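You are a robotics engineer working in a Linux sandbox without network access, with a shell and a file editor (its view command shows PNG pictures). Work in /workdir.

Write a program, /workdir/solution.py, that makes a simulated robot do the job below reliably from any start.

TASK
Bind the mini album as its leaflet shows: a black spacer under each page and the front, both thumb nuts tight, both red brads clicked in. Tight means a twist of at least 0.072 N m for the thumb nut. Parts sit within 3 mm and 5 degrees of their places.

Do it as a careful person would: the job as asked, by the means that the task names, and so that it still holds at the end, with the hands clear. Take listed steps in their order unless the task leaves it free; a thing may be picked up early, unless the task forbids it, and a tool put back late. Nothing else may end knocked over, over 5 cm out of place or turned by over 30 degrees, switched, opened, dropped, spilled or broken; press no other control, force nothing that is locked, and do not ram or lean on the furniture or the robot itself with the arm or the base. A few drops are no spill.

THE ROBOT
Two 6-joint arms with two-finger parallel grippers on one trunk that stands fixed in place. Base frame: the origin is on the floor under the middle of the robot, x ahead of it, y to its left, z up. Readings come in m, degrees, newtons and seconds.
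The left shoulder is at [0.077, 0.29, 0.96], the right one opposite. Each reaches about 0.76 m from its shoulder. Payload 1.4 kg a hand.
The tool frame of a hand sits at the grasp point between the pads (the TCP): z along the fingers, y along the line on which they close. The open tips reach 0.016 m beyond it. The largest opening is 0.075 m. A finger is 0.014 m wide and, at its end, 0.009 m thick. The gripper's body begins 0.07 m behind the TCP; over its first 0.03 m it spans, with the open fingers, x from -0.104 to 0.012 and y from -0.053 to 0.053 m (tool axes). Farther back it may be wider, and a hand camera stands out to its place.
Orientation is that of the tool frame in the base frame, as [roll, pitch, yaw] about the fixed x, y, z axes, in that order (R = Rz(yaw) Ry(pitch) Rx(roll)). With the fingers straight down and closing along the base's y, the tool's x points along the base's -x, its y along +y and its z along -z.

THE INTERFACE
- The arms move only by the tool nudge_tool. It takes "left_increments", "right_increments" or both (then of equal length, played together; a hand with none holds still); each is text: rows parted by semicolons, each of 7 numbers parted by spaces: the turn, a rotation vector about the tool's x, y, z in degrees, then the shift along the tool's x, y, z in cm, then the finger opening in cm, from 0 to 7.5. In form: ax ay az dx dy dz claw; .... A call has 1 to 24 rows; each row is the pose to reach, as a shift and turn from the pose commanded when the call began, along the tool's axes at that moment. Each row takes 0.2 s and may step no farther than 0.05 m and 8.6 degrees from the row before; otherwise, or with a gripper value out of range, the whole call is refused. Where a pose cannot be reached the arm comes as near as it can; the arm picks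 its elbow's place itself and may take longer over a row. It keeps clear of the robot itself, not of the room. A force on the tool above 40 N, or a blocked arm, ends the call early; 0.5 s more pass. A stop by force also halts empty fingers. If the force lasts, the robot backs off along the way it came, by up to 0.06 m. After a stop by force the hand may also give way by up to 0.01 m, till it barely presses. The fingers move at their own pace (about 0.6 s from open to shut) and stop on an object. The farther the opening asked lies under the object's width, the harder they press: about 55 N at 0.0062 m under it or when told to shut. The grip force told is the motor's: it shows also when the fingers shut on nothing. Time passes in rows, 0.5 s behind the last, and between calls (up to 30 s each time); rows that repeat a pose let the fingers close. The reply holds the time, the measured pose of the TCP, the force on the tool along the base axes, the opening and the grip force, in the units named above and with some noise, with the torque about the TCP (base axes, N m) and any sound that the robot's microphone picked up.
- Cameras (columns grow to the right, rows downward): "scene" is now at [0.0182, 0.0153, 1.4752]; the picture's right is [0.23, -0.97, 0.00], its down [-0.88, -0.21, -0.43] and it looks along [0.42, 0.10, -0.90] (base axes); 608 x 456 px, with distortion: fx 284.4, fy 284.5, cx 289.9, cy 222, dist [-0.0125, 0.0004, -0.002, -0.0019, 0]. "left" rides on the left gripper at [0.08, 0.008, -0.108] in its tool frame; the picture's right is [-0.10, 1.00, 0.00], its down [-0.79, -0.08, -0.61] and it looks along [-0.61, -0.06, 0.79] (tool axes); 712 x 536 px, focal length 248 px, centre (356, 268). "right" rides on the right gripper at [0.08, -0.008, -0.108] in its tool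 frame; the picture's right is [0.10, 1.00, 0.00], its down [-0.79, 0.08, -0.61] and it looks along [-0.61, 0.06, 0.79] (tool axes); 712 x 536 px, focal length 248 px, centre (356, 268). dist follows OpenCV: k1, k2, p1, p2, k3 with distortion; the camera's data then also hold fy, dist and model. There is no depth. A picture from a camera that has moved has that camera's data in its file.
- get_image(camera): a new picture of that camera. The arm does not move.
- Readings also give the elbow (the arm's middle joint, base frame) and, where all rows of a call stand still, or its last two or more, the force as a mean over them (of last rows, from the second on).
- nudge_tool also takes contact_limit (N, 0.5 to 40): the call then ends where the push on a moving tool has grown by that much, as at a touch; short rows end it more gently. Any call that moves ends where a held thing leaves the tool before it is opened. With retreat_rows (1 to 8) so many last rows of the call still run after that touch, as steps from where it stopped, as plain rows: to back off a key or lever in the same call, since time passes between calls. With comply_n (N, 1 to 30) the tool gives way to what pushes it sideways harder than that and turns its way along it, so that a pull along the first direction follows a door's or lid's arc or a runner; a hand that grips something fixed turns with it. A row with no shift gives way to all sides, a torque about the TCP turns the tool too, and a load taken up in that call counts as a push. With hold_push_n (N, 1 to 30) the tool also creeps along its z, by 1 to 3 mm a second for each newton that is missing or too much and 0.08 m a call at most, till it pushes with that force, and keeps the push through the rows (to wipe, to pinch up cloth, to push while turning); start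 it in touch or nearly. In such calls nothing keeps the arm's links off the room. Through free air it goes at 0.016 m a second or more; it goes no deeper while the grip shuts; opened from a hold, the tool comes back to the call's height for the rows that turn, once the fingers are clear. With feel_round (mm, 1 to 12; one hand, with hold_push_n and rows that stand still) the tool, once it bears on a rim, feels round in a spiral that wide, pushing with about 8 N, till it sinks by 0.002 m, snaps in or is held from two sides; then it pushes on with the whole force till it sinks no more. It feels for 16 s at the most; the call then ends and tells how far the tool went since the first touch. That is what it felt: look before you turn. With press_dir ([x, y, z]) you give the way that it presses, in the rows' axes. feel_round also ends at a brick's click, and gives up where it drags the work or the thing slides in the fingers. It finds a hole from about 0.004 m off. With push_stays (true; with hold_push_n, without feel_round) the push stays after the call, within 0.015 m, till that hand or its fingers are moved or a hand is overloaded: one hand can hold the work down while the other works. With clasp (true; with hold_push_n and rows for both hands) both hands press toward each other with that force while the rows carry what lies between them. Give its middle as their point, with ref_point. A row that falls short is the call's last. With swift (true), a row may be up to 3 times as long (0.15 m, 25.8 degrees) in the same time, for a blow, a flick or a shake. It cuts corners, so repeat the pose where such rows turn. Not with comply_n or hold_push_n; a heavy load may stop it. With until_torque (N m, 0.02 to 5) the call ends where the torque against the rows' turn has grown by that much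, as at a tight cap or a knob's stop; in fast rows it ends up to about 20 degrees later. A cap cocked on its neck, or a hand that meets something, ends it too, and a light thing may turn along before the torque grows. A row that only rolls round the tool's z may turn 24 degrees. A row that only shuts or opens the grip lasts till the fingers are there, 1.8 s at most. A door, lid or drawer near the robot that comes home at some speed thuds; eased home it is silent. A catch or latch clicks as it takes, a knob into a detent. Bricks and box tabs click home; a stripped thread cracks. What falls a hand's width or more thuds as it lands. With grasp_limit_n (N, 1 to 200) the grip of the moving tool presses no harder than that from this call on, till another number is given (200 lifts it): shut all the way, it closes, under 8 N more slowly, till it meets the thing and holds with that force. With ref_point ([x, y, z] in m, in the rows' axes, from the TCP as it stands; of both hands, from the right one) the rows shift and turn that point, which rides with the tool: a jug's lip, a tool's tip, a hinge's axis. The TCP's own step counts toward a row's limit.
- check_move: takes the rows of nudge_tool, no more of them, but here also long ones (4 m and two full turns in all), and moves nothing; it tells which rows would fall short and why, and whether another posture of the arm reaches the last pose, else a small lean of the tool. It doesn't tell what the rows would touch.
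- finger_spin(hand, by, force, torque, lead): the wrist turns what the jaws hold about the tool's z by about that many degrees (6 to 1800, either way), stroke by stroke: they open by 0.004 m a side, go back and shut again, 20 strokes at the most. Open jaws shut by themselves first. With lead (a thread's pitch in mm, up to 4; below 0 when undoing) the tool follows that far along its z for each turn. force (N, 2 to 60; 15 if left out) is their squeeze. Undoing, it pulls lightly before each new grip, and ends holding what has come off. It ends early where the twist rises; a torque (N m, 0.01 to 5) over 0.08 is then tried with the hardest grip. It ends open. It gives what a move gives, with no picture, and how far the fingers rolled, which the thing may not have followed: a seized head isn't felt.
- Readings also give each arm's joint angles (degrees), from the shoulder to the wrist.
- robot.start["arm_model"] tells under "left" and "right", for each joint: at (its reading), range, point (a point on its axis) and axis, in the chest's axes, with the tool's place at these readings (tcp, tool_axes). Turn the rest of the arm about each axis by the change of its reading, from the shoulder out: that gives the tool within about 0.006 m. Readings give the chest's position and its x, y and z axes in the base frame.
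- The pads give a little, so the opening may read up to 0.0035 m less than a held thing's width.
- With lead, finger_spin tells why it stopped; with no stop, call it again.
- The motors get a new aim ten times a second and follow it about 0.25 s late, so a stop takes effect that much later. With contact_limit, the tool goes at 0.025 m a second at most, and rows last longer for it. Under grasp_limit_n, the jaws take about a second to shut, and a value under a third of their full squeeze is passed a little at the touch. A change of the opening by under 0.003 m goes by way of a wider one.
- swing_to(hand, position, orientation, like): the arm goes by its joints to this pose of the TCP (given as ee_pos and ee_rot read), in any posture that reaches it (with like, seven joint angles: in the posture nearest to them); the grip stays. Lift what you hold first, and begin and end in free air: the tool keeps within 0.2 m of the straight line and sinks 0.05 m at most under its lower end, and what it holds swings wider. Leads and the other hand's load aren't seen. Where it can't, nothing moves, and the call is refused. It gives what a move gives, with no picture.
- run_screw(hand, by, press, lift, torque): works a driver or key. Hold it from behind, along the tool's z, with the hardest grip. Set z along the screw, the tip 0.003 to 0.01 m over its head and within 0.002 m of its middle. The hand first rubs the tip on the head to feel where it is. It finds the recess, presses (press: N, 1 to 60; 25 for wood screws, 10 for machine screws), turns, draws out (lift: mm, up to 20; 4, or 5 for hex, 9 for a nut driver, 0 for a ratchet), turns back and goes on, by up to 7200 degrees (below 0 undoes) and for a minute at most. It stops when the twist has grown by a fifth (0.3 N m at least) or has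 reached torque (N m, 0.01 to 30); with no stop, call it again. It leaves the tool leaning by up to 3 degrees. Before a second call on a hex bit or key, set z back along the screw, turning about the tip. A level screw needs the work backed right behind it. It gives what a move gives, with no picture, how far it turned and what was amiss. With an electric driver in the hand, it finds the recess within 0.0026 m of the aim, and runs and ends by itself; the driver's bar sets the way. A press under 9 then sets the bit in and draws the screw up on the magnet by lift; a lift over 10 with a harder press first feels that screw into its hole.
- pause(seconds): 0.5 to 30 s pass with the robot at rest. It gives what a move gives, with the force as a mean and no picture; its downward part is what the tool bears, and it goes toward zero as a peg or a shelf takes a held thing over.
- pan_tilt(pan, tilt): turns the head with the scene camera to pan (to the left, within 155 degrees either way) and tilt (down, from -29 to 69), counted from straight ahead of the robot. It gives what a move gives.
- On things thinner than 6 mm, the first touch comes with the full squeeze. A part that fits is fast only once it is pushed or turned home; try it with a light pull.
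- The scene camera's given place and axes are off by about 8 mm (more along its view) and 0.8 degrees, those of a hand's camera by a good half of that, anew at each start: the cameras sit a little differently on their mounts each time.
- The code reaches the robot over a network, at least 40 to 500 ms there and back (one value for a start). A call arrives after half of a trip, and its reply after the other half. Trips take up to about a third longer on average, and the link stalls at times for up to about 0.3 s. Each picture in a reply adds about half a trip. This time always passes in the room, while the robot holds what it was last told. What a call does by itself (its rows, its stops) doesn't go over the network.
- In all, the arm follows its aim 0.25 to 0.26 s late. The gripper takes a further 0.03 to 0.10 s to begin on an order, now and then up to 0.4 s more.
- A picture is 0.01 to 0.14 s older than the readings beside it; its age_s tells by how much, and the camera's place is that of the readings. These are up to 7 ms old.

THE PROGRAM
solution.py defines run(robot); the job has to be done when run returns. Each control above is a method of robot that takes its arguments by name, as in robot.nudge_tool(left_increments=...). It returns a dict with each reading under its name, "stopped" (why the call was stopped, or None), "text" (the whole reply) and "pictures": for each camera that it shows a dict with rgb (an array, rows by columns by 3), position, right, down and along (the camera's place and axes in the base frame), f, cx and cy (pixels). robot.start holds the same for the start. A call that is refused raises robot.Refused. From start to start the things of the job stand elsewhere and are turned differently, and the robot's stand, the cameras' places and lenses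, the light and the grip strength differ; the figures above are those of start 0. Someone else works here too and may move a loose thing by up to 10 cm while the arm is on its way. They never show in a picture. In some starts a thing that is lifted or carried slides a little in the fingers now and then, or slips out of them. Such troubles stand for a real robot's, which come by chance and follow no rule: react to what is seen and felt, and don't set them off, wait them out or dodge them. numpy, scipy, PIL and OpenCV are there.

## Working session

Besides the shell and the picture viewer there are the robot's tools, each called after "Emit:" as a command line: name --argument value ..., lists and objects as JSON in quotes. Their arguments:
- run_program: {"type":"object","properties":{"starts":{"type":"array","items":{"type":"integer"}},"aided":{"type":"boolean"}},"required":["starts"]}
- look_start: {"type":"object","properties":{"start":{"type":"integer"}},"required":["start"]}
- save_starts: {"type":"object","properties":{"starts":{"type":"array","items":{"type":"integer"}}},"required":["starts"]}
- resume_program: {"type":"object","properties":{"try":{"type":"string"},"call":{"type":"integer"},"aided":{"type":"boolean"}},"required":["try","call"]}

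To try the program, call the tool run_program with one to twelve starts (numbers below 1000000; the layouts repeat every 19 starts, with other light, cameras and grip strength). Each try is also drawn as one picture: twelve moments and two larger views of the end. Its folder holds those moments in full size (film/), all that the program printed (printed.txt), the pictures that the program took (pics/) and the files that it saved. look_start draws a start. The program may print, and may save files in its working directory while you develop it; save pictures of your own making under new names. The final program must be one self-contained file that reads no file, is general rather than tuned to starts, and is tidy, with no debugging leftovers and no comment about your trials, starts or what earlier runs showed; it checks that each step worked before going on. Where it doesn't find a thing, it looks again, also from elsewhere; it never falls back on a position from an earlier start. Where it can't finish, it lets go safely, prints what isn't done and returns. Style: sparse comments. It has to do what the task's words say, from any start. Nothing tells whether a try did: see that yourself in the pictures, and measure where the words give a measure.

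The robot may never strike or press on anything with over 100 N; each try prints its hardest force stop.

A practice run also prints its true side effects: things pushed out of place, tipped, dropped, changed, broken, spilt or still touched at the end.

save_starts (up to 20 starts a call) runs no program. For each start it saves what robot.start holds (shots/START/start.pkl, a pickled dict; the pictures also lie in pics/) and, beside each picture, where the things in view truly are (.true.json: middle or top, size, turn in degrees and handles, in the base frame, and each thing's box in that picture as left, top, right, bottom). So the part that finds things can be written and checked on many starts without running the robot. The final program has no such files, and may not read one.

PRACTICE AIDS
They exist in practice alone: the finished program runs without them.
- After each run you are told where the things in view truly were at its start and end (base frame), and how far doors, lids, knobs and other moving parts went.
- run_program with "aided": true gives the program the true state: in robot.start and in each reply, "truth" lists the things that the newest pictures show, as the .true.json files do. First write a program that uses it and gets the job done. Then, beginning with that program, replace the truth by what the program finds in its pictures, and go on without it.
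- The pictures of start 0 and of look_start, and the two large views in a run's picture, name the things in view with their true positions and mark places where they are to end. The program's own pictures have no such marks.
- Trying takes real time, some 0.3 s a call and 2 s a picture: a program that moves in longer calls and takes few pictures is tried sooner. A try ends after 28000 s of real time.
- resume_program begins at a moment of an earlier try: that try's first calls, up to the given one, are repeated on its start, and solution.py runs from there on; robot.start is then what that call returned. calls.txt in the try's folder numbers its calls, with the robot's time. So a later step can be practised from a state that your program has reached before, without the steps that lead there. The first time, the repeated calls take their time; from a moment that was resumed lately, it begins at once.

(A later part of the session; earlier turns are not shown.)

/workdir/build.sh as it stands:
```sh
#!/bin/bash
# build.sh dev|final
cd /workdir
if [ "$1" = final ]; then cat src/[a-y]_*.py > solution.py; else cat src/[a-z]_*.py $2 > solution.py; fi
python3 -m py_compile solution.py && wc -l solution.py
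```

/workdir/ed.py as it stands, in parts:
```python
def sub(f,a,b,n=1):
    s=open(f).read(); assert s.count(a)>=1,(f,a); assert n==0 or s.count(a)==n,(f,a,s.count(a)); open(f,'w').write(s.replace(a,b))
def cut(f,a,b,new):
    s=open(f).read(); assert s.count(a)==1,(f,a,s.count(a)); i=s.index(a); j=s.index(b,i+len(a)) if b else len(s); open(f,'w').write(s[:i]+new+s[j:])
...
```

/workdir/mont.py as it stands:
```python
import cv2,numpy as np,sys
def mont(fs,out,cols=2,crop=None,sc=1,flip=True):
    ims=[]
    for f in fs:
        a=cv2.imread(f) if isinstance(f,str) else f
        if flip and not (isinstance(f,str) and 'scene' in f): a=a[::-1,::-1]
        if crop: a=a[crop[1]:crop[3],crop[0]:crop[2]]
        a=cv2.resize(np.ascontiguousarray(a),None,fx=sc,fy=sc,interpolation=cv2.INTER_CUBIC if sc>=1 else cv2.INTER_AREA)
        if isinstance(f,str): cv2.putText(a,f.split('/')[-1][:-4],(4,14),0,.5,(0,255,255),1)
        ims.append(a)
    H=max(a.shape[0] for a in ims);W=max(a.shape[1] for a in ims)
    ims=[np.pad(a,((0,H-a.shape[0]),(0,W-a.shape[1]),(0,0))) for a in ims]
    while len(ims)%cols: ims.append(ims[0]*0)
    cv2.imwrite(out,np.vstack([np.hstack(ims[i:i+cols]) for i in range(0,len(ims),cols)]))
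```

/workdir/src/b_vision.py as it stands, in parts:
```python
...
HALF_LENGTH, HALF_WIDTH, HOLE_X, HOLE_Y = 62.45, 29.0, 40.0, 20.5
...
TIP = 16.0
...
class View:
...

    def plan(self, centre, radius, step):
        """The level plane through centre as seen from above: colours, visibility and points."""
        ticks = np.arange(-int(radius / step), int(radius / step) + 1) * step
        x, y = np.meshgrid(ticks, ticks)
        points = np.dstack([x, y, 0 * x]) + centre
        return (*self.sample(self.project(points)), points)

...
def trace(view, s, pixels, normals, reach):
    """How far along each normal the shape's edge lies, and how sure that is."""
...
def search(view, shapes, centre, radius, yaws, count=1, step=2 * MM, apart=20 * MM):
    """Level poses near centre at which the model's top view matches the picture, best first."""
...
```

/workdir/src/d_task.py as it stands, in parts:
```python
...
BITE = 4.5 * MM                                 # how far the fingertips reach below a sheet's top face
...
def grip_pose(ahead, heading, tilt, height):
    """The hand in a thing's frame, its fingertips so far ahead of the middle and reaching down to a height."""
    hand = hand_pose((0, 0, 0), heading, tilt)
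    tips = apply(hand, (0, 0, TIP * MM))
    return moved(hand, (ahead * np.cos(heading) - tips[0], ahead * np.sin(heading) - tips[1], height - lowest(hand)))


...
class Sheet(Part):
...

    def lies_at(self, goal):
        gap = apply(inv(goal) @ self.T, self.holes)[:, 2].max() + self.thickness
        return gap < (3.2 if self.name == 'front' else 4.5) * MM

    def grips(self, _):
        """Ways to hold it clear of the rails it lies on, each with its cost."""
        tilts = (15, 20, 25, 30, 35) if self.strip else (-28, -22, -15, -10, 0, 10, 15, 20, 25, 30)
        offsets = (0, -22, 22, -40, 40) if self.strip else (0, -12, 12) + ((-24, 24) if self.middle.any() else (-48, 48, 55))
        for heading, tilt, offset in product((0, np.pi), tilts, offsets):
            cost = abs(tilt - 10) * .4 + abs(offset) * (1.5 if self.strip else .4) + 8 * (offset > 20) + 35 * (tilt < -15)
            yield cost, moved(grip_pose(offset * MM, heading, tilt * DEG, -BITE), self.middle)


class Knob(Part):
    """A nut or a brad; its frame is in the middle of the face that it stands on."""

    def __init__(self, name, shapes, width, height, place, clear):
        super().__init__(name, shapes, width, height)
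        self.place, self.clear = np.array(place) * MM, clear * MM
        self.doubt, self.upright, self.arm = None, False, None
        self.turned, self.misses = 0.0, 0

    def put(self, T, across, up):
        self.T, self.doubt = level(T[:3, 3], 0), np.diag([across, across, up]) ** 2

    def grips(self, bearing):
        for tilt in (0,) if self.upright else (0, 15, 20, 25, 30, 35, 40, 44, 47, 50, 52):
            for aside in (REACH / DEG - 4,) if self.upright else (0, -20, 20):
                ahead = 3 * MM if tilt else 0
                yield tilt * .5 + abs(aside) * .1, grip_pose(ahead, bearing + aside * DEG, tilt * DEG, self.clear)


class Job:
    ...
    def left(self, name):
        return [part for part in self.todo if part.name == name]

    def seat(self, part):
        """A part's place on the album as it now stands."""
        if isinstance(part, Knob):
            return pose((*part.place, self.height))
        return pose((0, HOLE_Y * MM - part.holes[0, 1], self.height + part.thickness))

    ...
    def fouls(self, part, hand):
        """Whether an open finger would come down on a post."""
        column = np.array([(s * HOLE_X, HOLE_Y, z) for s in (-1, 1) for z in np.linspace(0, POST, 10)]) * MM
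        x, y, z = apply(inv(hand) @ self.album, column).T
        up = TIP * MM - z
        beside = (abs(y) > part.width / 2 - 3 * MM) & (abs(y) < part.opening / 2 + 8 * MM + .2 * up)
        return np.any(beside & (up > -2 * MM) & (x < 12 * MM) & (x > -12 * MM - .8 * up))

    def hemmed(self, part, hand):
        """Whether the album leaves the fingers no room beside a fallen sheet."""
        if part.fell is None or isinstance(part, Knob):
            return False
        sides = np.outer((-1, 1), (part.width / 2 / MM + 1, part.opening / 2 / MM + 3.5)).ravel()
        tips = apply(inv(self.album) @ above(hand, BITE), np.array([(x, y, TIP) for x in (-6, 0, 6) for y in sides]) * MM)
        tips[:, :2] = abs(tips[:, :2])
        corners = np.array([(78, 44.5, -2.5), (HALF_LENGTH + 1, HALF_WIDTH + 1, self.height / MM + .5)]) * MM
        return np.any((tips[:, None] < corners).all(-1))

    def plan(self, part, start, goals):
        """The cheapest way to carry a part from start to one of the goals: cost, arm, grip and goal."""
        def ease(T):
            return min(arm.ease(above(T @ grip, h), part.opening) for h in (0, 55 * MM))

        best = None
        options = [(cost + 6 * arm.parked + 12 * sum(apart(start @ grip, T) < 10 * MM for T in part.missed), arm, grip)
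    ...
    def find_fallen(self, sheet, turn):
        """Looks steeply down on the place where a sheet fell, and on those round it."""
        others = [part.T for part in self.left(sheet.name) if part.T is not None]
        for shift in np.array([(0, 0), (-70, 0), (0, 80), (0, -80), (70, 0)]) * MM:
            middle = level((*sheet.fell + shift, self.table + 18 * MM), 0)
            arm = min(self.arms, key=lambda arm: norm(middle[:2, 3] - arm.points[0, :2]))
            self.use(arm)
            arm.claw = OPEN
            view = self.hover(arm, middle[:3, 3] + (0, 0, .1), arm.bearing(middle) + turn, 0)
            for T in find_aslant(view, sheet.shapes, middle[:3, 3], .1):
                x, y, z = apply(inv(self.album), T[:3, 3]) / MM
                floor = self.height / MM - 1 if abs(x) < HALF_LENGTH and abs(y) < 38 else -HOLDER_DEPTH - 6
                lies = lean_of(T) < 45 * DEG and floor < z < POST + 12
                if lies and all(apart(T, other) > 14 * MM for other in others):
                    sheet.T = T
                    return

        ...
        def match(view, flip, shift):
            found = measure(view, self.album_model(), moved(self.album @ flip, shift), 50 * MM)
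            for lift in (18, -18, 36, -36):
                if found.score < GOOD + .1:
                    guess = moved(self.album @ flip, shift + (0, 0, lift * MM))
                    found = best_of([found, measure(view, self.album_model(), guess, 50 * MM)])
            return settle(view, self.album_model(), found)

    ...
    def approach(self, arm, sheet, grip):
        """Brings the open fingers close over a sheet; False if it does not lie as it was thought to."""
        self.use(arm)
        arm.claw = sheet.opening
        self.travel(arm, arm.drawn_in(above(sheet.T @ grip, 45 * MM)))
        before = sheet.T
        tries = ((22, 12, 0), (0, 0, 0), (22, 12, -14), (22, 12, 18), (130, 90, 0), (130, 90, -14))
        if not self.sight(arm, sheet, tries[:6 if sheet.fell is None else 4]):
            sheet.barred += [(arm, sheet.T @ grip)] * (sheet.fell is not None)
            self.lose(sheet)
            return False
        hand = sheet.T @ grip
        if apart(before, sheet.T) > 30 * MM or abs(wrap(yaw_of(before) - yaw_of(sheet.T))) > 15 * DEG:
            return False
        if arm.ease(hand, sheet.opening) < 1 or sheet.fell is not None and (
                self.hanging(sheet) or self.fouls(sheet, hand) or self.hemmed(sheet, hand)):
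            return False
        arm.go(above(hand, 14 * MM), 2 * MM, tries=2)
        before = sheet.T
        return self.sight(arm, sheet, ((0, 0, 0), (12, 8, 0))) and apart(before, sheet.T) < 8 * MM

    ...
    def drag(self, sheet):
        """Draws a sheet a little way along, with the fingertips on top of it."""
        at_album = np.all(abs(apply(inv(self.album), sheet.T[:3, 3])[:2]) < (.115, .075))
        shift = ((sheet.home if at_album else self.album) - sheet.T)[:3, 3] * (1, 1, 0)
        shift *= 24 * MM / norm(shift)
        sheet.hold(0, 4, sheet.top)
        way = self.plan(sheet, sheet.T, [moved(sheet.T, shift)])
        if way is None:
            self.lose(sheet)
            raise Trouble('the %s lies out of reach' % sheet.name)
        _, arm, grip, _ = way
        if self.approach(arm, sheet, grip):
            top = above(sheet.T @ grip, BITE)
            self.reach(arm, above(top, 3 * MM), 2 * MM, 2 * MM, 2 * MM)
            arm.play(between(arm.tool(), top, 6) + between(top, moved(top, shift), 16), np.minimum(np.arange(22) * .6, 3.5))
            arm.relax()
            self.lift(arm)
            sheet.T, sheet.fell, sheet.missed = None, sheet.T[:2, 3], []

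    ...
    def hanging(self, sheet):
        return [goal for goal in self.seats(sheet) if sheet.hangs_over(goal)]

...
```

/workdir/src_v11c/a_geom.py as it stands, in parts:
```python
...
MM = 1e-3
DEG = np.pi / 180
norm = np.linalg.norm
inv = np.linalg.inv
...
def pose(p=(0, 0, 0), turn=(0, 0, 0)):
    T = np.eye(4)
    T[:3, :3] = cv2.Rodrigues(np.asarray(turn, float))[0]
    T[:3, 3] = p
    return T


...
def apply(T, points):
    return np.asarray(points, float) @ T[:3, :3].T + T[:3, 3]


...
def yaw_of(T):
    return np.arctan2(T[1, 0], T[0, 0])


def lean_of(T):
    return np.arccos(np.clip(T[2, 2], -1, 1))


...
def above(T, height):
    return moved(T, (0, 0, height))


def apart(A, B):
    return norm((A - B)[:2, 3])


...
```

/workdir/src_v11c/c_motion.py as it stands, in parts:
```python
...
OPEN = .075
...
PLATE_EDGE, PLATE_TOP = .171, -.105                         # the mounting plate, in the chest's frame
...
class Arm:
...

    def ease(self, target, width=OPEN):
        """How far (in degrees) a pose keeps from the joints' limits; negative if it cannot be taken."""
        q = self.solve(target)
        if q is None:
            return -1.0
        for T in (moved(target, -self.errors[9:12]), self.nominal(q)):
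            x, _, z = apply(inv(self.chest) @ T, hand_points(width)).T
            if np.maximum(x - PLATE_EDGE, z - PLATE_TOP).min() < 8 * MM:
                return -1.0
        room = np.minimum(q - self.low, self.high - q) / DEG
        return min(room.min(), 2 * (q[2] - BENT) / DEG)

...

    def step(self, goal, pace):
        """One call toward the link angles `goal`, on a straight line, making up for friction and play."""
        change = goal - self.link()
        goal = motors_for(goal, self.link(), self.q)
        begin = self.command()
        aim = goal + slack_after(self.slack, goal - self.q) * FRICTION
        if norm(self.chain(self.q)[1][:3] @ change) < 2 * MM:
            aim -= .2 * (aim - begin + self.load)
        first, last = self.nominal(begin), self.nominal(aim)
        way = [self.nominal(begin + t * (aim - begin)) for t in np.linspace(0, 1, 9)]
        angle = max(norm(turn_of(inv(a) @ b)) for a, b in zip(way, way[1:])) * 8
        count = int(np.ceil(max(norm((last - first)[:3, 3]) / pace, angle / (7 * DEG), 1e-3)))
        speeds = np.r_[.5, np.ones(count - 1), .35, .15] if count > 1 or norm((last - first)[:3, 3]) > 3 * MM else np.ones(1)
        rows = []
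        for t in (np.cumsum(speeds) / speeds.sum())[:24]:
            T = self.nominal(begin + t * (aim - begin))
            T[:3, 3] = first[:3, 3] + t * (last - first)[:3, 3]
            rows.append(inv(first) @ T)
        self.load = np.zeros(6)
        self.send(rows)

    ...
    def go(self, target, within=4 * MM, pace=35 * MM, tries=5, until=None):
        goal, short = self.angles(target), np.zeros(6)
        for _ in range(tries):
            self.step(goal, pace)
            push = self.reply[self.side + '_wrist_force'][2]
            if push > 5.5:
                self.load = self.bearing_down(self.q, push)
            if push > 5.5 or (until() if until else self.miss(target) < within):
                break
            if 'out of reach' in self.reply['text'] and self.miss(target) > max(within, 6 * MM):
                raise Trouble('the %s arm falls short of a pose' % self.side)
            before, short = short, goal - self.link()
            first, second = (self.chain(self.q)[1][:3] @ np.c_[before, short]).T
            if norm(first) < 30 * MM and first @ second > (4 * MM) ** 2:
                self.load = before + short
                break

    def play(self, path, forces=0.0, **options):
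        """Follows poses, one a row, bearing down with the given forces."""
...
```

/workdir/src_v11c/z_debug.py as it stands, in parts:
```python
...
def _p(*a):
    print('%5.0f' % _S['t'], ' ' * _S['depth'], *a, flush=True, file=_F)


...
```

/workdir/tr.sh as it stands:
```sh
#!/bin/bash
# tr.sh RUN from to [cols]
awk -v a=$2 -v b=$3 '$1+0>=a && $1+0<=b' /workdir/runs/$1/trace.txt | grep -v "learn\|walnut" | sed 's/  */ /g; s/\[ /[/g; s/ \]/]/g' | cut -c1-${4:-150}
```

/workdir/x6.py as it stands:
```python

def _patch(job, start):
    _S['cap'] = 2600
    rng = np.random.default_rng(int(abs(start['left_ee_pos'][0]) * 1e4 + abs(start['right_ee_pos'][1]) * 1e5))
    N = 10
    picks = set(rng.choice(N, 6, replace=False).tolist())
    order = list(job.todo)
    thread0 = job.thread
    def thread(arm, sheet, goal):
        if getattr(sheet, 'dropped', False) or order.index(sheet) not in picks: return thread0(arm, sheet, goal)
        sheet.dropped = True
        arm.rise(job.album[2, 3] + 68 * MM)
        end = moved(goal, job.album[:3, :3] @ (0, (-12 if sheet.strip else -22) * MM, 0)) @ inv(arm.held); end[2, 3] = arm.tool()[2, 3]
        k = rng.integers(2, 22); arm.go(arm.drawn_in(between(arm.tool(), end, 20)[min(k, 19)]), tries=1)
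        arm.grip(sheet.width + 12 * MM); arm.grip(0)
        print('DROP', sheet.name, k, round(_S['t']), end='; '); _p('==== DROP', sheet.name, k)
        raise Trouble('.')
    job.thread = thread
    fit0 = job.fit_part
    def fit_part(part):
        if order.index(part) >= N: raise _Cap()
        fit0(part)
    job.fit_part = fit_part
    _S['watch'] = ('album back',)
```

```bash
cd /workdir && head -30 runs/031_start235/trace.txt | cut -c1-120 | grep -A16 find_album; ./tr.sh 031_start237 895 990 190 | grep -v "lock\|recover\|bind \|bring_home" | head -70; cat ov.py; ls runs/031_start237/pics | tail -5
```

```text
    4  find_album -> [365.9 -41.2 753.8] yaw -45.2 lean 0.0
      spacer [548.6  -5.8 756.4] yaw 48.9 lean 0.0
      blue [246.7  87.  753.7] yaw -153.0 lean 0.0
      spacer [513.4  25.  756.4] yaw 49.7 lean 0.0
      red [ 566.7 -245.5  754.3] yaw 46.6 lean 0.0
      spacer [479.   55.3 756.7] yaw 48.6 lean 0.0
      cream [ 502.3 -183.1  754.1] yaw 46.5 lean 0.0
      spacer [444.1  86.4 756.2] yaw 49.5 lean 0.0
      green [206.1 166.7 754.4] yaw -153.5 lean 0.0
      spacer [409.5 117.1 756.5] yaw 48.6 lean 0.0
      front [327.  222.4 755. ] yaw -35.9 lean 0.0
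      nut [ 594.  -141.8  739.5] yaw 0.0 lean 0.0
      nut [ 473.5 -107.4  739.6] yaw 0.0 lean 0.0
      brad [663.4 -82.4 749.2] yaw 0.0 lean 0.0
      brad [ 708.9 -103.2  749.2] yaw 0.0 lean 0.0
   24   go -> [357. -31. 874.] x1 off [ 1.48 -3.44  4.3 ] [-0.94 -0.31  0.54] F [-4.4, 4.1, -1.2] w 75.2
   28   go -> [382.   0. 844.] x1 off [2.33 1.67 2.4 ] [ 0.13 -0.05 -0.41] F [-1.6, 0.7, -0.6] w 75.2
 895 go -> [339. -4. 836.] x1 off [-0.42 0.88 3.89] [-0.2 -0.29 -0.24] F [0.3, 1.3, -0.6] w 0.1
 895 find green
 896 go -> [339. -3. 866.] x1 off [0.07 -0.51 0.13] [-0.05 -0.13 -0.06] F [-1.7, 0.9, -2.0] w 0.1
 900 go -> [253. 370. 997.] x1 off [-2.52 1.24 -0.68] [0.1 0.3 0.16] F [-1.4, -2.2, -4.1] w 0.1
 904 go -> [342. -8. 860.] x1 off [4.05 2.43 1.37] [0.37 -0.4 -0.2] F [-6.2, -7.4, -1.4] w 74.7
 904 ==== aslant o124 [299.8 22. 760.5] yaw -117.4 lean 36.5 score 0.94 agree 0.92
 904 find -> [299.8 22. 760.5] yaw -117.4 lean 36.5
 904 plan -> green w34 cost 69 left grip [-20. -8. 16.] tilt -28
 911 go -> [346. -6. 866.] x1 off [-1.18 -0.64 -0.76] [-0.28 0.34 0.] F [-0.7, 0.0, -1.0] w 74.7
 915 go -> [243. -370. 993.] x1 off [-0.31 -2.87 1.03] [0.18 -0.69 0.35] F [-0.3, 0.1, -0.8] w 74.7
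 918 go -> [294. 47. 824.] x1 off [0.11 1.15 -1.3] [-0.04 0.65 0.18] F [-3.6, 0.5, 1.9] w 42.5
 920 go -> [294. 47. 814.] x1 off [1.3 -1.24 0.77] [0.04 0.16 0.18] F [-0.3, 1.5, 1.0] w 42.5
 920 o125 green 0.98 209 [0. 0. 0. 0.01 0.01 -0.] (2 fits)
 920 o125 photo 0.94 66 [0.13 0.04 0.08 -0. 0. 0.09] 
 920 sight -> True [297.1 22.5 763.] yaw -117.1 lean 36.5
 922 go -> [292. 47. 785.] x1 off [1.93 -2.16 3.43] [-0.44 -0.89 -0.23] F [-0.3, 2.3, 6.4] w 42.7
 922 o126 green 0.96 229 [0.37 -0.32 0.92 -0.26 -0.06 -0.03] 
 922 o126 photo 0.97 69 [0.11 0.06 0.13 -0.01 0. 0.08] 
 922 sight -> True [296.2 22.5 763.6] yaw -117.1 lean 36.2
 925 go -> [291. 47. 776.] x2 off [9.54 -10.35 15.04] [-3.28 -3.97 -1.27] F [1.0, -0.9, 2.9] w 42.1
 928 take TROUBLE something is in the way of the fingers
 929 grip -> w 42.5 f 0.1
 930 go -> [308. 27. 836.] x2 off [1.41 -0.94 2.46] [-0.31 -0.49 -0.05] F [0.1, -0.5, -3.0] w 42.5
 930 plan -> green w34 cost 75 left grip [-30. -8. 16.] tilt -22
 934 go -> [296. 56. 824.] x1 off [-1.8 1.14 -0.16] [0.1 -0.05 -0.12] F [1.1, -0.8, -1.7] w 42.5
 940 go -> [296. 56. 817.] x4 off [1.88 -0.3 1.76] [-0.16 -0.33 -0.09] F [-2.8, 1.4, -2.0] w 42.5
 940 o127 green 0.98 232 [0. -0. -0. 0.02 -0. 0.] (2 fits)
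 940 o127 photo 0.99 75 [0.08 0.06 0.08 0. 0.02 0.07] 
 940 sight -> True [296.6 22.1 763.] yaw -117.2 lean 36.5
 943 go -> [296. 56. 786.] x2 off [0.33 -1.78 3.35] [-0.07 -0.21 -0.31] F [0.9, 0.3, -2.1] w 42.5
 943 o128 green 0.98 237 [-0.5 0.07 1.01 0.04 -0.1 0.14] 
 943 o128 photo 0.99 76 [0.09 0.07 0.15 -0.01 0.01 0.05] 
 943 sight -> True [296.3 22.8 763.9] yaw -117.2 lean 36.5
 945 go -> [296. 57. 777.] x1 off [2.07 -2.02 3.59] [-0.83 -0.84 0.18] F [-1.5, 0.6, 10.4] w 42.3
 948 take TROUBLE something is in the way of the fingers
 949 grip -> w 42.3 f 0.1
 950 go -> [318. 35. 836.] x2 off [0.32 -0.2 -1.35] [0. -0.13 -0.07] F [0.8, 0.0, -0.8] w 42.3
 950 plan -> green w58 cost 42 right grip [-44. 0. 13.] tilt 15
 954 go -> [319. 34. 866.] x1 off [-1.39 0.82 0.64] [0.01 0.15 0.05] F [0.4, -0.8, -2.0] w 42.3
 958 go -> [253. 370. 997.] x1 off [-0.17 -2.93 3.29] [0.51 -0.39 -0.04] F [-2.5, -0.2, -3.0] w 42.3
 962 go -> [310. 65. 824.] x1 off [3.06 0.83 0.7] [0.21 0.1 -0.53] F [-1.6, -7.4, 0.8] w 66.9
 963 go -> [310. 65. 819.] x1 off [-0.13 -2.08 -1.52] [-0.06 -0.13 0.01] F [1.2, 0.8, 0.4] w 66.9
 963 o129 green 0.94 306 [-0.02 -0.01 -0.05 -0.01 0.05 -0.03] (8 fits)
 963 o129 photo 0.97 100 [0.04 0.04 0.05 -0. 0.04 0.05] 
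 963 sight -> True [300.3 23.7 763.7] yaw -118.1 lean 36.6
 965 go -> [314. 66. 788.] x1 off [0.44 -0.66 -1.82] [-0.2 0.05 -0.04] F [-0.6, -1.2, 1.6] w 66.9
 965 o130 green 0.99 290 [0.14 -0.64 0.13 -0.15 -0.14 0.05] 
 965 o130 photo 0.96 110 [0.02 0.07 0.08 0. 0.06 0.03] 
 965 sight -> True [299.7 23.9 763.4] yaw -118.2 lean 36.4
 968 go -> [314. 66. 778.] x2 off [0.26 0.02 5.34] [-0.62 -0.32 0.47] F [-0.3, -0.5, 6.2] w 66.2
 970 take TROUBLE something is in the way of the fingers
 972 grip -> w 66.7 f 0.1
 973 go -> [321. 71. 836.] x2 off [-0.16 -0.3 2.92] [0.17 -0.05 0.22] F [1.1, -0.5, -1.1] w 66.7
 973 plan -> green w58 cost 48 right grip [-43. 0. 13.] tilt 20
 976 go -> [313. 65. 819.] x1 off [0.07 0.18 -0.33] [-0.02 -0.17 -0.62] F [0.6, 3.1, 0.7] w 66.7
 976 o131 green 0.99 293 [0. -0. 0.03 0.06 -0.01 0.01] (2 fits)
 976 o131 photo 0.97 111 [0. 0.06 0.01 0.03 0.03 0.04] 
 976 sight -> True [299.8 23.6 763.5] yaw -118.4 lean 36.6
 980 go -> [313. 64. 788.] x2 off [0.18 0.92 0.03] [-0.15 0.24 0.24] F [0.2, -1.8, 0.6] w 66.7
 980 o132 green 0.97 297 [-0.14 -0.51 0.26 -0.28 0.11 0.08] 
 980 o132 photo 0.98 112 [0.06 0.09 0.1 -0. 0.07 -0.01] 
 980 sight -> True [299.4 24. 763.4] yaw -118.2 lean 36.3
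 983 go -> [313. 65. 778.] x2 off [1.04 0.34 5.18] [-0.12 -0.83 -0.19] F [-1.0, -0.8, 5.7] w 66.4
 985 take TROUBLE something is in the way of the fingers
 986 grip -> w 66.7 f 0.1
 988 go -> [320. 69. 836.] x2 off [0.5 1.36 -0.42] [0.08 -0.02 0.12] F [0.0, 0.8, -1.4] w 66.7
 988 drag ==== DRAG
 988 plan -> None
 988 drag TROUBLE the green lies out of reach
# ov.py RUN n,n,n [x0 y0 x1 y1] [scale] [cols]
import sys,cv2,numpy as np
from mont import mont
a=sys.argv
d=a[1];ns=[int(x) for x in a[2].split(',')]
crop=tuple(int(x) for x in a[3:7]) if len(a)>6 else None
sc=float(a[7]) if len(a)>7 else .5;cols=int(a[8]) if len(a)>8 else 3
mont([f'runs/{d}/o{n:03d}.jpg' for n in ns],'v/a.png',cols,crop,sc,False)
print(cv2.imread('v/a.png').shape,cv2.imread(f'runs/{d}/o{ns[0]:03d}.jpg').shape)
639_right.png
642_right.json
642_right.png
645_right.json
645_right.png
```

```bash
cd /workdir && python3 ov.py 031_start237 124,125,126,129,130,132
```

```text
(842, 1536, 3) (842, 1024, 3)
```

View /workdir/v/a.png

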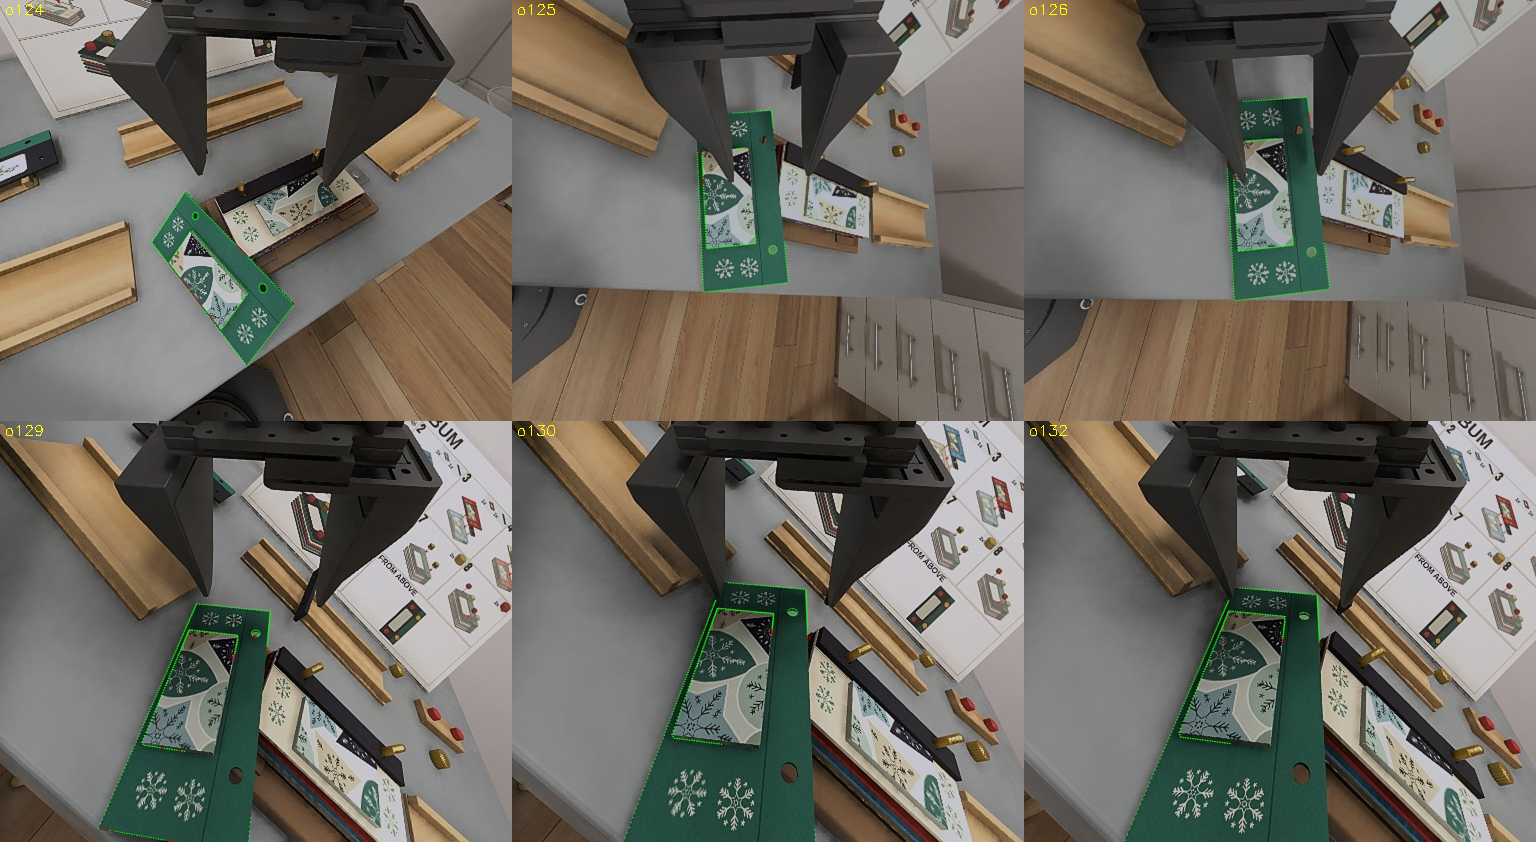

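```bash
cd /workdir && cat > an112.py <<'E'
import glob,re,sys
for d in sorted(glob.glob('runs/02[2-9]_start*')+glob.glob('runs/03*_start*')):
    cur=None
    for l in open(d+'/trace.txt'):
        m=re.match(r' *(\d+) ',l)
        if not m: continue
        t=int(m.group(1))
        k=re.search(r'find (\w+)$',l.strip())
        if k and k.group(1) not in('nut','brad'): name=k.group(1)
        f=re.search(r'find -> \[(.*)\] yaw (\S+) lean (\S+)',l)
        if f and float(f.group(3))>17 and cur is None: cur=dict(t=t,name=name,p=f.group(1),yaw=f.group(2),lean=f.group(3),ev='')
        elif cur:
            p=re.search(r'plan -> \w+ w(\d+)',l)
            if p: cur['ev']+=' w'+p.group(1)
            elif f: cur['ev']+=' f'+f.group(3)
            elif 'take -> True' in l: cur['ev']+='T';print(d[5:],cur['t'],cur['name'],re.sub(' +',' ',cur['p']),cur['yaw'],'LEAN',cur['lean'],cur['ev'][:90]);cur=None
            elif 'take -> False' in l: cur['ev']+='x'
            elif 'take TROUBLE' in l: cur['ev']+='!'
    if cur: print(d[5:],cur['t'],cur['name'],cur['p'],cur['yaw'],'LEAN',cur['lean'],cur['ev'][:90],'FAILED')
E
python3 an112.py; grep -h "find -> \[" runs/02[2-9]*/trace.txt runs/03*/trace.txt | wc -l
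```

```text
237Traceback (most recent call last):
  File "/workdir/an112.py", line 4, in <module>
    for l in open(d+'/trace.txt'):
             ~~~~^^^^^^^^^^^^^^^^
FileNotFoundError: [Errno 2] No such file or directory: 'runs/022_start66/trace.txt'
```

```bash
cd /workdir && sed -i "s|^for d in sorted(\(.*\)):|import os\nfor d in [d for d in sorted(\1) if os.path.exists(d+'/trace.txt')]:|" an112.py && python3 an112.py
```

```text
025_start100 508 cream 416.8 -87.9 777.2 -8.4 LEAN 21.1  w34T
025_start100 694 green 308.2 32.3 783.8 -89.6 LEAN 24.3  w34T
025_start102 546 cream  410.7 -112.7 770.3 5.9 LEAN 28.7  w34T
025_start95 575 cream 412.3 -87.9 782.2 -4.6 LEAN 24.0  w34T
025_start95 794 green 310.1 26.5 782.1 -94.7 LEAN 22.8  w34T
025_start95 948 spacer 405.5  62.7 736.9 -12.1 LEAN 87.2  w16x f73.9 f102.0 f86.7 w16! w0 w0 f74.9 f74.8 f86.6 w0 f101.1 f73.7 f87.0 w0 w0 w0 f97.2 FAILED
025_start96 95 spacer 437. -0.3 754.1 142.1 LEAN 22.2  w0 f6.4 w16! w16! w16! w0 f1.7 w16T
025_start96 829 green 304.8 45.7 766.  -100.7 LEAN 32.6  w34T
025_start97 851 spacer 411.   -1.2 722.  -47.0 LEAN 17.2  f23.6 f27.4 f17.9 f24.1 w0 f32.6 f24.6 f10.5 f25.6 f17.2 f25.1 f28.6 f18.1 f14.7 f108.9 f FAILED
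025_start98 425 spacer 404.8 15.9 772.7 -16.3 LEAN 19.6  w16T
025_start98 875 green 299.9 67. 765.  -100.8 LEAN 30.4  w34! w34T
025_start99 562 cream 427.8 -91.4 782.5 -4.8 LEAN 20.9  w34T
025_start99 778 green 323.9 27.9 782.9 -86.7 LEAN 25.9  w34T
025_start99 947 front 360.2 -2.1 809.8 -49.5 LEAN 19.9  w58T
026_start105 314 spacer 399.9 0.4 793.2 -25.7 LEAN 28.3  w16T
026_start106 259 spacer 435.9 13.2 762.2 -21.8 LEAN 18.5  w16x w16x w0 f5.8 w16T
031_start230 106 spacer 415.5 -5.1 758.3 -71.6 LEAN 25.6  w0 f8.6 w16T
031_start230 355 spacer 419.5 -8.3 774.8 167.2 LEAN 19.3  w16T
031_start230 566 cream  428.6 -114.7 774.2 7.1 LEAN 29.6  w34T
031_start233 408 spacer 387.2 -9.3 766.6 135.7 LEAN 27.2  w16x w16x w0 f11.1 w16T
031_start233 641 spacer 389.3 -8.8 770.5 134.7 LEAN 29.6  w0 f29.4 w16x w0 f8.8 w16T
031_start234 331 spacer 408. -10.1 786.5 160.0 LEAN 26.1  w16T
031_start234 590 cream 419.9 -95.1 779.3 -2.5 LEAN 21.6  w34T
031_start235 594 cream  405.3 -128.3 755.7 4.9 LEAN 29.0  w34T
031_start235 716 spacer 394.8 5.3 758.4 135.2 LEAN 17.9  w16! w16x w16x w0 w0 f11.2 w16x w16! w16! w16T
031_start235 1015 green 287.3 25.3 764.1 -97.7 LEAN 35.6  w34T
031_start236 287 spacer 432.6 -0.6 774.9 -20.9 LEAN 21.9  w16T
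031_start237 904 green 299.8  22.  760.5 -117.4 LEAN 36.5  w34! w34! w58! w58! f36.8 f37.0 f36.9 f36.6 f36.9 f37.2 f36.7 f36.6 f36.9 f36.8 f37.0 f36 FAILED
```

```bash
cd /workdir && cp -r src src_v12a && cat ed.py && sed -n 1,95p src/a_geom.py && grep -n "^HALF_\|^PANEL\|^HOLE\|^STRIP\|^CARD\|^COVER\|^POST\|^HOLDER\|^TIP" src/b_vision.py && grep -n "def spacer_model" -A6 src/b_vision.py
```

```text
def sub(f,a,b,n=1):
    s=open(f).read(); assert s.count(a)>=1,(f,a); assert n==0 or s.count(a)==n,(f,a,s.count(a)); open(f,'w').write(s.replace(a,b))
def cut(f,a,b,new):
    s=open(f).read(); assert s.count(a)==1,(f,a,s.count(a)); i=s.index(a); j=s.index(b,i+len(a)) if b else len(s); open(f,'w').write(s[:i]+new+s[j:])
A='src/a_geom.py';B='src/b_vision.py';C='src/c_motion.py';D='src/d_task.py';E='src/e_knobs.py';Z='src/z_debug.py'
"""Binds the mini album: spacers, pages and front onto the posts, then the thumb nuts and the brads."""
import re
from collections import namedtuple
from contextlib import suppress
from functools import lru_cache
from itertools import product

import cv2
import numpy as np
from scipy.ndimage import uniform_filter1d
from scipy.spatial.transform import Rotation

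MM = 1e-3
DEG = np.pi / 180
norm = np.linalg.norm
inv = np.linalg.inv
ALL_ROUND = np.arange(0, 360, 6) * DEG


class Trouble(Exception):
    """A step did not work out."""


# ---------------------------------------------------------------- poses (4 x 4)

def pose(p=(0, 0, 0), turn=(0, 0, 0)):
    T = np.eye(4)
    T[:3, :3] = cv2.Rodrigues(np.asarray(turn, float))[0]
    T[:3, 3] = p
    return T


def level(p, yaw):
    return pose(p, (0, 0, yaw))


def apply(T, points):
    return np.asarray(points, float) @ T[:3, :3].T + T[:3, 3]


def turn_of(T):
    sine = np.array([T[2, 1] - T[1, 2], T[0, 2] - T[2, 0], T[1, 0] - T[0, 1]]) / 2
    cosine = (T[0, 0] + T[1, 1] + T[2, 2] - 1) / 2
    if cosine < -.9:
        return Rotation.from_matrix(T[:3, :3]).as_rotvec()
    return sine / np.sinc(np.arctan2(norm(sine), cosine) / np.pi)


def twist(T):
    return np.r_[T[:3, 3], turn_of(T)]


def yaw_of(T):
    return np.arctan2(T[1, 0], T[0, 0])


def lean_of(T):
    return np.arccos(np.clip(T[2, 2], -1, 1))


def wrap(angle):
    return (angle + np.pi) % (2 * np.pi) - np.pi


def moved(T, shift):
    T = T.copy()
    T[:3, 3] += shift
    return T


def above(T, height):
    return moved(T, (0, 0, height))


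def apart(A, B):
    return norm((A - B)[:2, 3])


def between(A, B, count):
    """Even steps from A up to B."""
    way = twist(inv(A) @ B)
    return [A @ pose(t * way[:3], t * way[3:]) for t in np.arange(1, count + 1) / count]


def hand_pose(p, heading, tilt=0.0):
    """Fingers down and leaning toward the heading, with the camera behind them."""
    return level(p, heading) @ pose(turn=(0, np.pi - tilt, 0))


def spread(xy, z, lean, yaw):
    return np.array([xy * MM, xy * MM, z * MM, lean * DEG, lean * DEG, yaw * DEG])


HALF_TURN = level((0, 0, 0), np.pi)
FLIPS = (np.eye(4), HALF_TURN)
33:HALF_LENGTH, HALF_WIDTH, HOLE_X, HOLE_Y = 62.45, 29.0, 40.0, 20.5
35:CARD, STRIP, COVER = 2.0, 4.0, 3.0
36:PANEL, PANEL_WIDTH, PANEL_Y = 3.7, 33.85, -7.975
37:POST, HOLDER_DEPTH = 39.3, 14.3
39:TIP = 16.0
66:def spacer_model():
67-    return [*plate(62.2, 7.9, STRIP, 'black'), *holes(HOLE_X, 0, 3, 'black')]
68-
69-
70-def posts(foot):
71-    profile = [(2.25, foot), (2.5, POST - 1.6), (1.2, POST)]
72-    return [shape(lathe(s * HOLE_X, HOLE_Y, profile), 'brass', weight=2.0) for s in (-1, 1)]
```

```bash
cd /workdir && cat > p19.py <<'E'
from ed import *
sub(C,'''    def ease(self, target, width=OPEN):''','''    def ease(self, target, width=OPEN, clear=8 * MM):''')
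sub(C,'''z - PLATE_TOP).min() < 8 * MM:''','''z - PLATE_TOP).min() < clear:''')
sub(C,'''    def step(self, goal, pace):
        """One call toward the link angles `goal`, on a straight line, making up for friction and play."""''',
'''    def step(self, goal, pace, straight=True):
        """One call toward the link angles `goal`, making up for friction and play."""''')
sub(C,'''            T[:3, 3] = first[:3, 3] + t * (last - first)[:3, 3]
''','''            if straight:
                T[:3, 3] = first[:3, 3] + t * (last - first)[:3, 3]
''')
sub(C,'''            self.step(goal, pace)
            push =''','''            self.step(goal, pace)
            if 'at its end' in self.reply['text']:
                self.step(goal, pace, straight=False)
            push =''')
sub(D,'''    def lies_at(self, goal):''','''    def may_be(self, T):
        """Whether a sheet that is seen at a pose may be this one, whose place is roughly known."""
        along, across, _ = apply(inv(self.T), T[:3, 3])
        parallel = abs(np.sin(yaw_of(T) - yaw_of(self.T))) < .1
        return np.hypot(along / (2.5 if parallel else 1), across) < 14 * MM

    def lies_at(self, goal):''')
cut(D,'''        for heading, tilt, offset in product((0, np.pi), tilts, offsets):''','''

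class Knob''','''        off_middle = 1.5 if self.strip and self.fell is None else .4
        frame = pose(self.middle, (0 if self.width else -np.arcsin(self.T[2, 1]), 0, 0))
        for heading, tilt, offset in product((0, np.pi), tilts, offsets):
            cost = abs(tilt - 10) * .4 + abs(offset) * off_middle + 8 * (offset > 20) + 35 * (tilt < -15)
            yield cost, frame @ grip_pose(offset * MM, heading, tilt * DEG, -BITE)
''')
cut(D,'''    def hemmed(self, part, hand):''','''    def plan(self''','''    def hemmed(self, part, hand):
        """Whether the album, or the sheets over a fallen one, leave the fingers no room."""
        if isinstance(part, Knob) or self.hanging(part):
            return False
        sides = np.outer((-1, 1), (part.width / 2 / MM + 1, part.opening / 2 / MM + 3.5)).ravel()
        tips = apply(above(hand, BITE), np.array([(x, y, TIP) for x in (-6, 0, 6) for y in sides]) * MM)
        blocks = [(self.album, 78, 44.5, -2.5), (self.album, HALF_LENGTH + 1, HALF_WIDTH + 1, self.height / MM + .5)]
        if part.fell is not None:
            blocks += [(other.T, HALF_LENGTH + 2, other.breadth / 2 + 2, -5) for other in self.laid_out() if other is not part]
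        for T, length, width, top in blocks:
            x, y, z = apply(inv(T), tips).T / MM
            if np.any((abs(x) < length) & (abs(y) < width) & (z < top)):
                return True
        return False

''')
sub(D,'''    def seat(self, part):''','''    def laid_out(self):
        return [part for part in self.todo if isinstance(part, Sheet) and part.T is not None]

    def seat(self, part):''')
sub(D,'''        others = [part.T for part in self.left(sheet.name) if part.T is not None]
''','''        others = [other for other in self.laid_out() if other.name == sheet.name]
''')
sub(D,'''all(apart(T, other) > 14 * MM for other in others)''','''not any(other.may_be(T) for other in others)''')
sub(D,'''        if arm.ease(hand, sheet.opening) < 1 or sheet.fell is not None and (
                self.hanging(sheet) or self.fouls(sheet, hand) or self.hemmed(sheet, hand)):
            return False
''','''        if arm.ease(hand, sheet.opening, 5.5 * MM) < 1:
            sheet.missed.append(hand)
            return False
        if self.hemmed(sheet, hand) or sheet.fell is not None and (self.hanging(sheet) or self.fouls(sheet, hand)):
            return False
''')
sub(D,'''        shift = ((sheet.home if at_album else self.album) - sheet.T)[:3, 3] * (1, 1, 0)
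        shift *= 24 * MM / norm(shift)
''','''        steep = lean_of(sheet.T) > 20 * DEG and not sheet.strip
        shift = sheet.T[:3, 2] if steep else ((sheet.home if at_album else self.album) - sheet.T)[:3, 3]
        shift = shift * (1, 1, 0) * 24 * MM / max(norm(shift[:2]), MM)
''')
sub(D,'''        """Draws a sheet a little way along, with the fingertips on top of it."""''','''        """Draws a sheet a little way into the open, or down its slope, with the fingertips on top of it."""''')
E
python3 p19.py && grep -n "def _step" -A8 src/z_debug.py && ./build.sh dev x6.py && python3 lint.py
```

```text
93:def _step(self, goal, pace, **k):
94-    q0, s0 = self.link(), self.slack
95-    r = _step0(self, goal, pace, **k)
96-    _LOG.append(('step', self.side, q0, goal, self.link(), s0))
97-    _S['steps'] = _S.get('steps', 0) + 1
98-    return r
99-Arm.step = _step
100-def _goafter(self, r, target, *a, **k):
101-    T = self.tool(); n = _S.pop('steps', 0)
2170 solution.py
unused globals ['_time']
unknown attrs {'seen', 'score'}
unused methods {'__getattr__'} unused attrs {'dropped'}
```

```bash
cd /workdir && cp x6.py x9.py && cat >> x9.py <<'E'
    home0 = job.bring_home
    def bring_home(sheet):
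        if not sheet.strip and lean_of(sheet.T) > 20 * DEG and not getattr(sheet, 'dragged', False):
            sheet.dragged = True; _p('==== STEEP')
            return job.drag(sheet)
        return home0(sheet)
    job.bring_home = bring_home
E
./build.sh dev x9.py
```

```text
2177 solution.py
```

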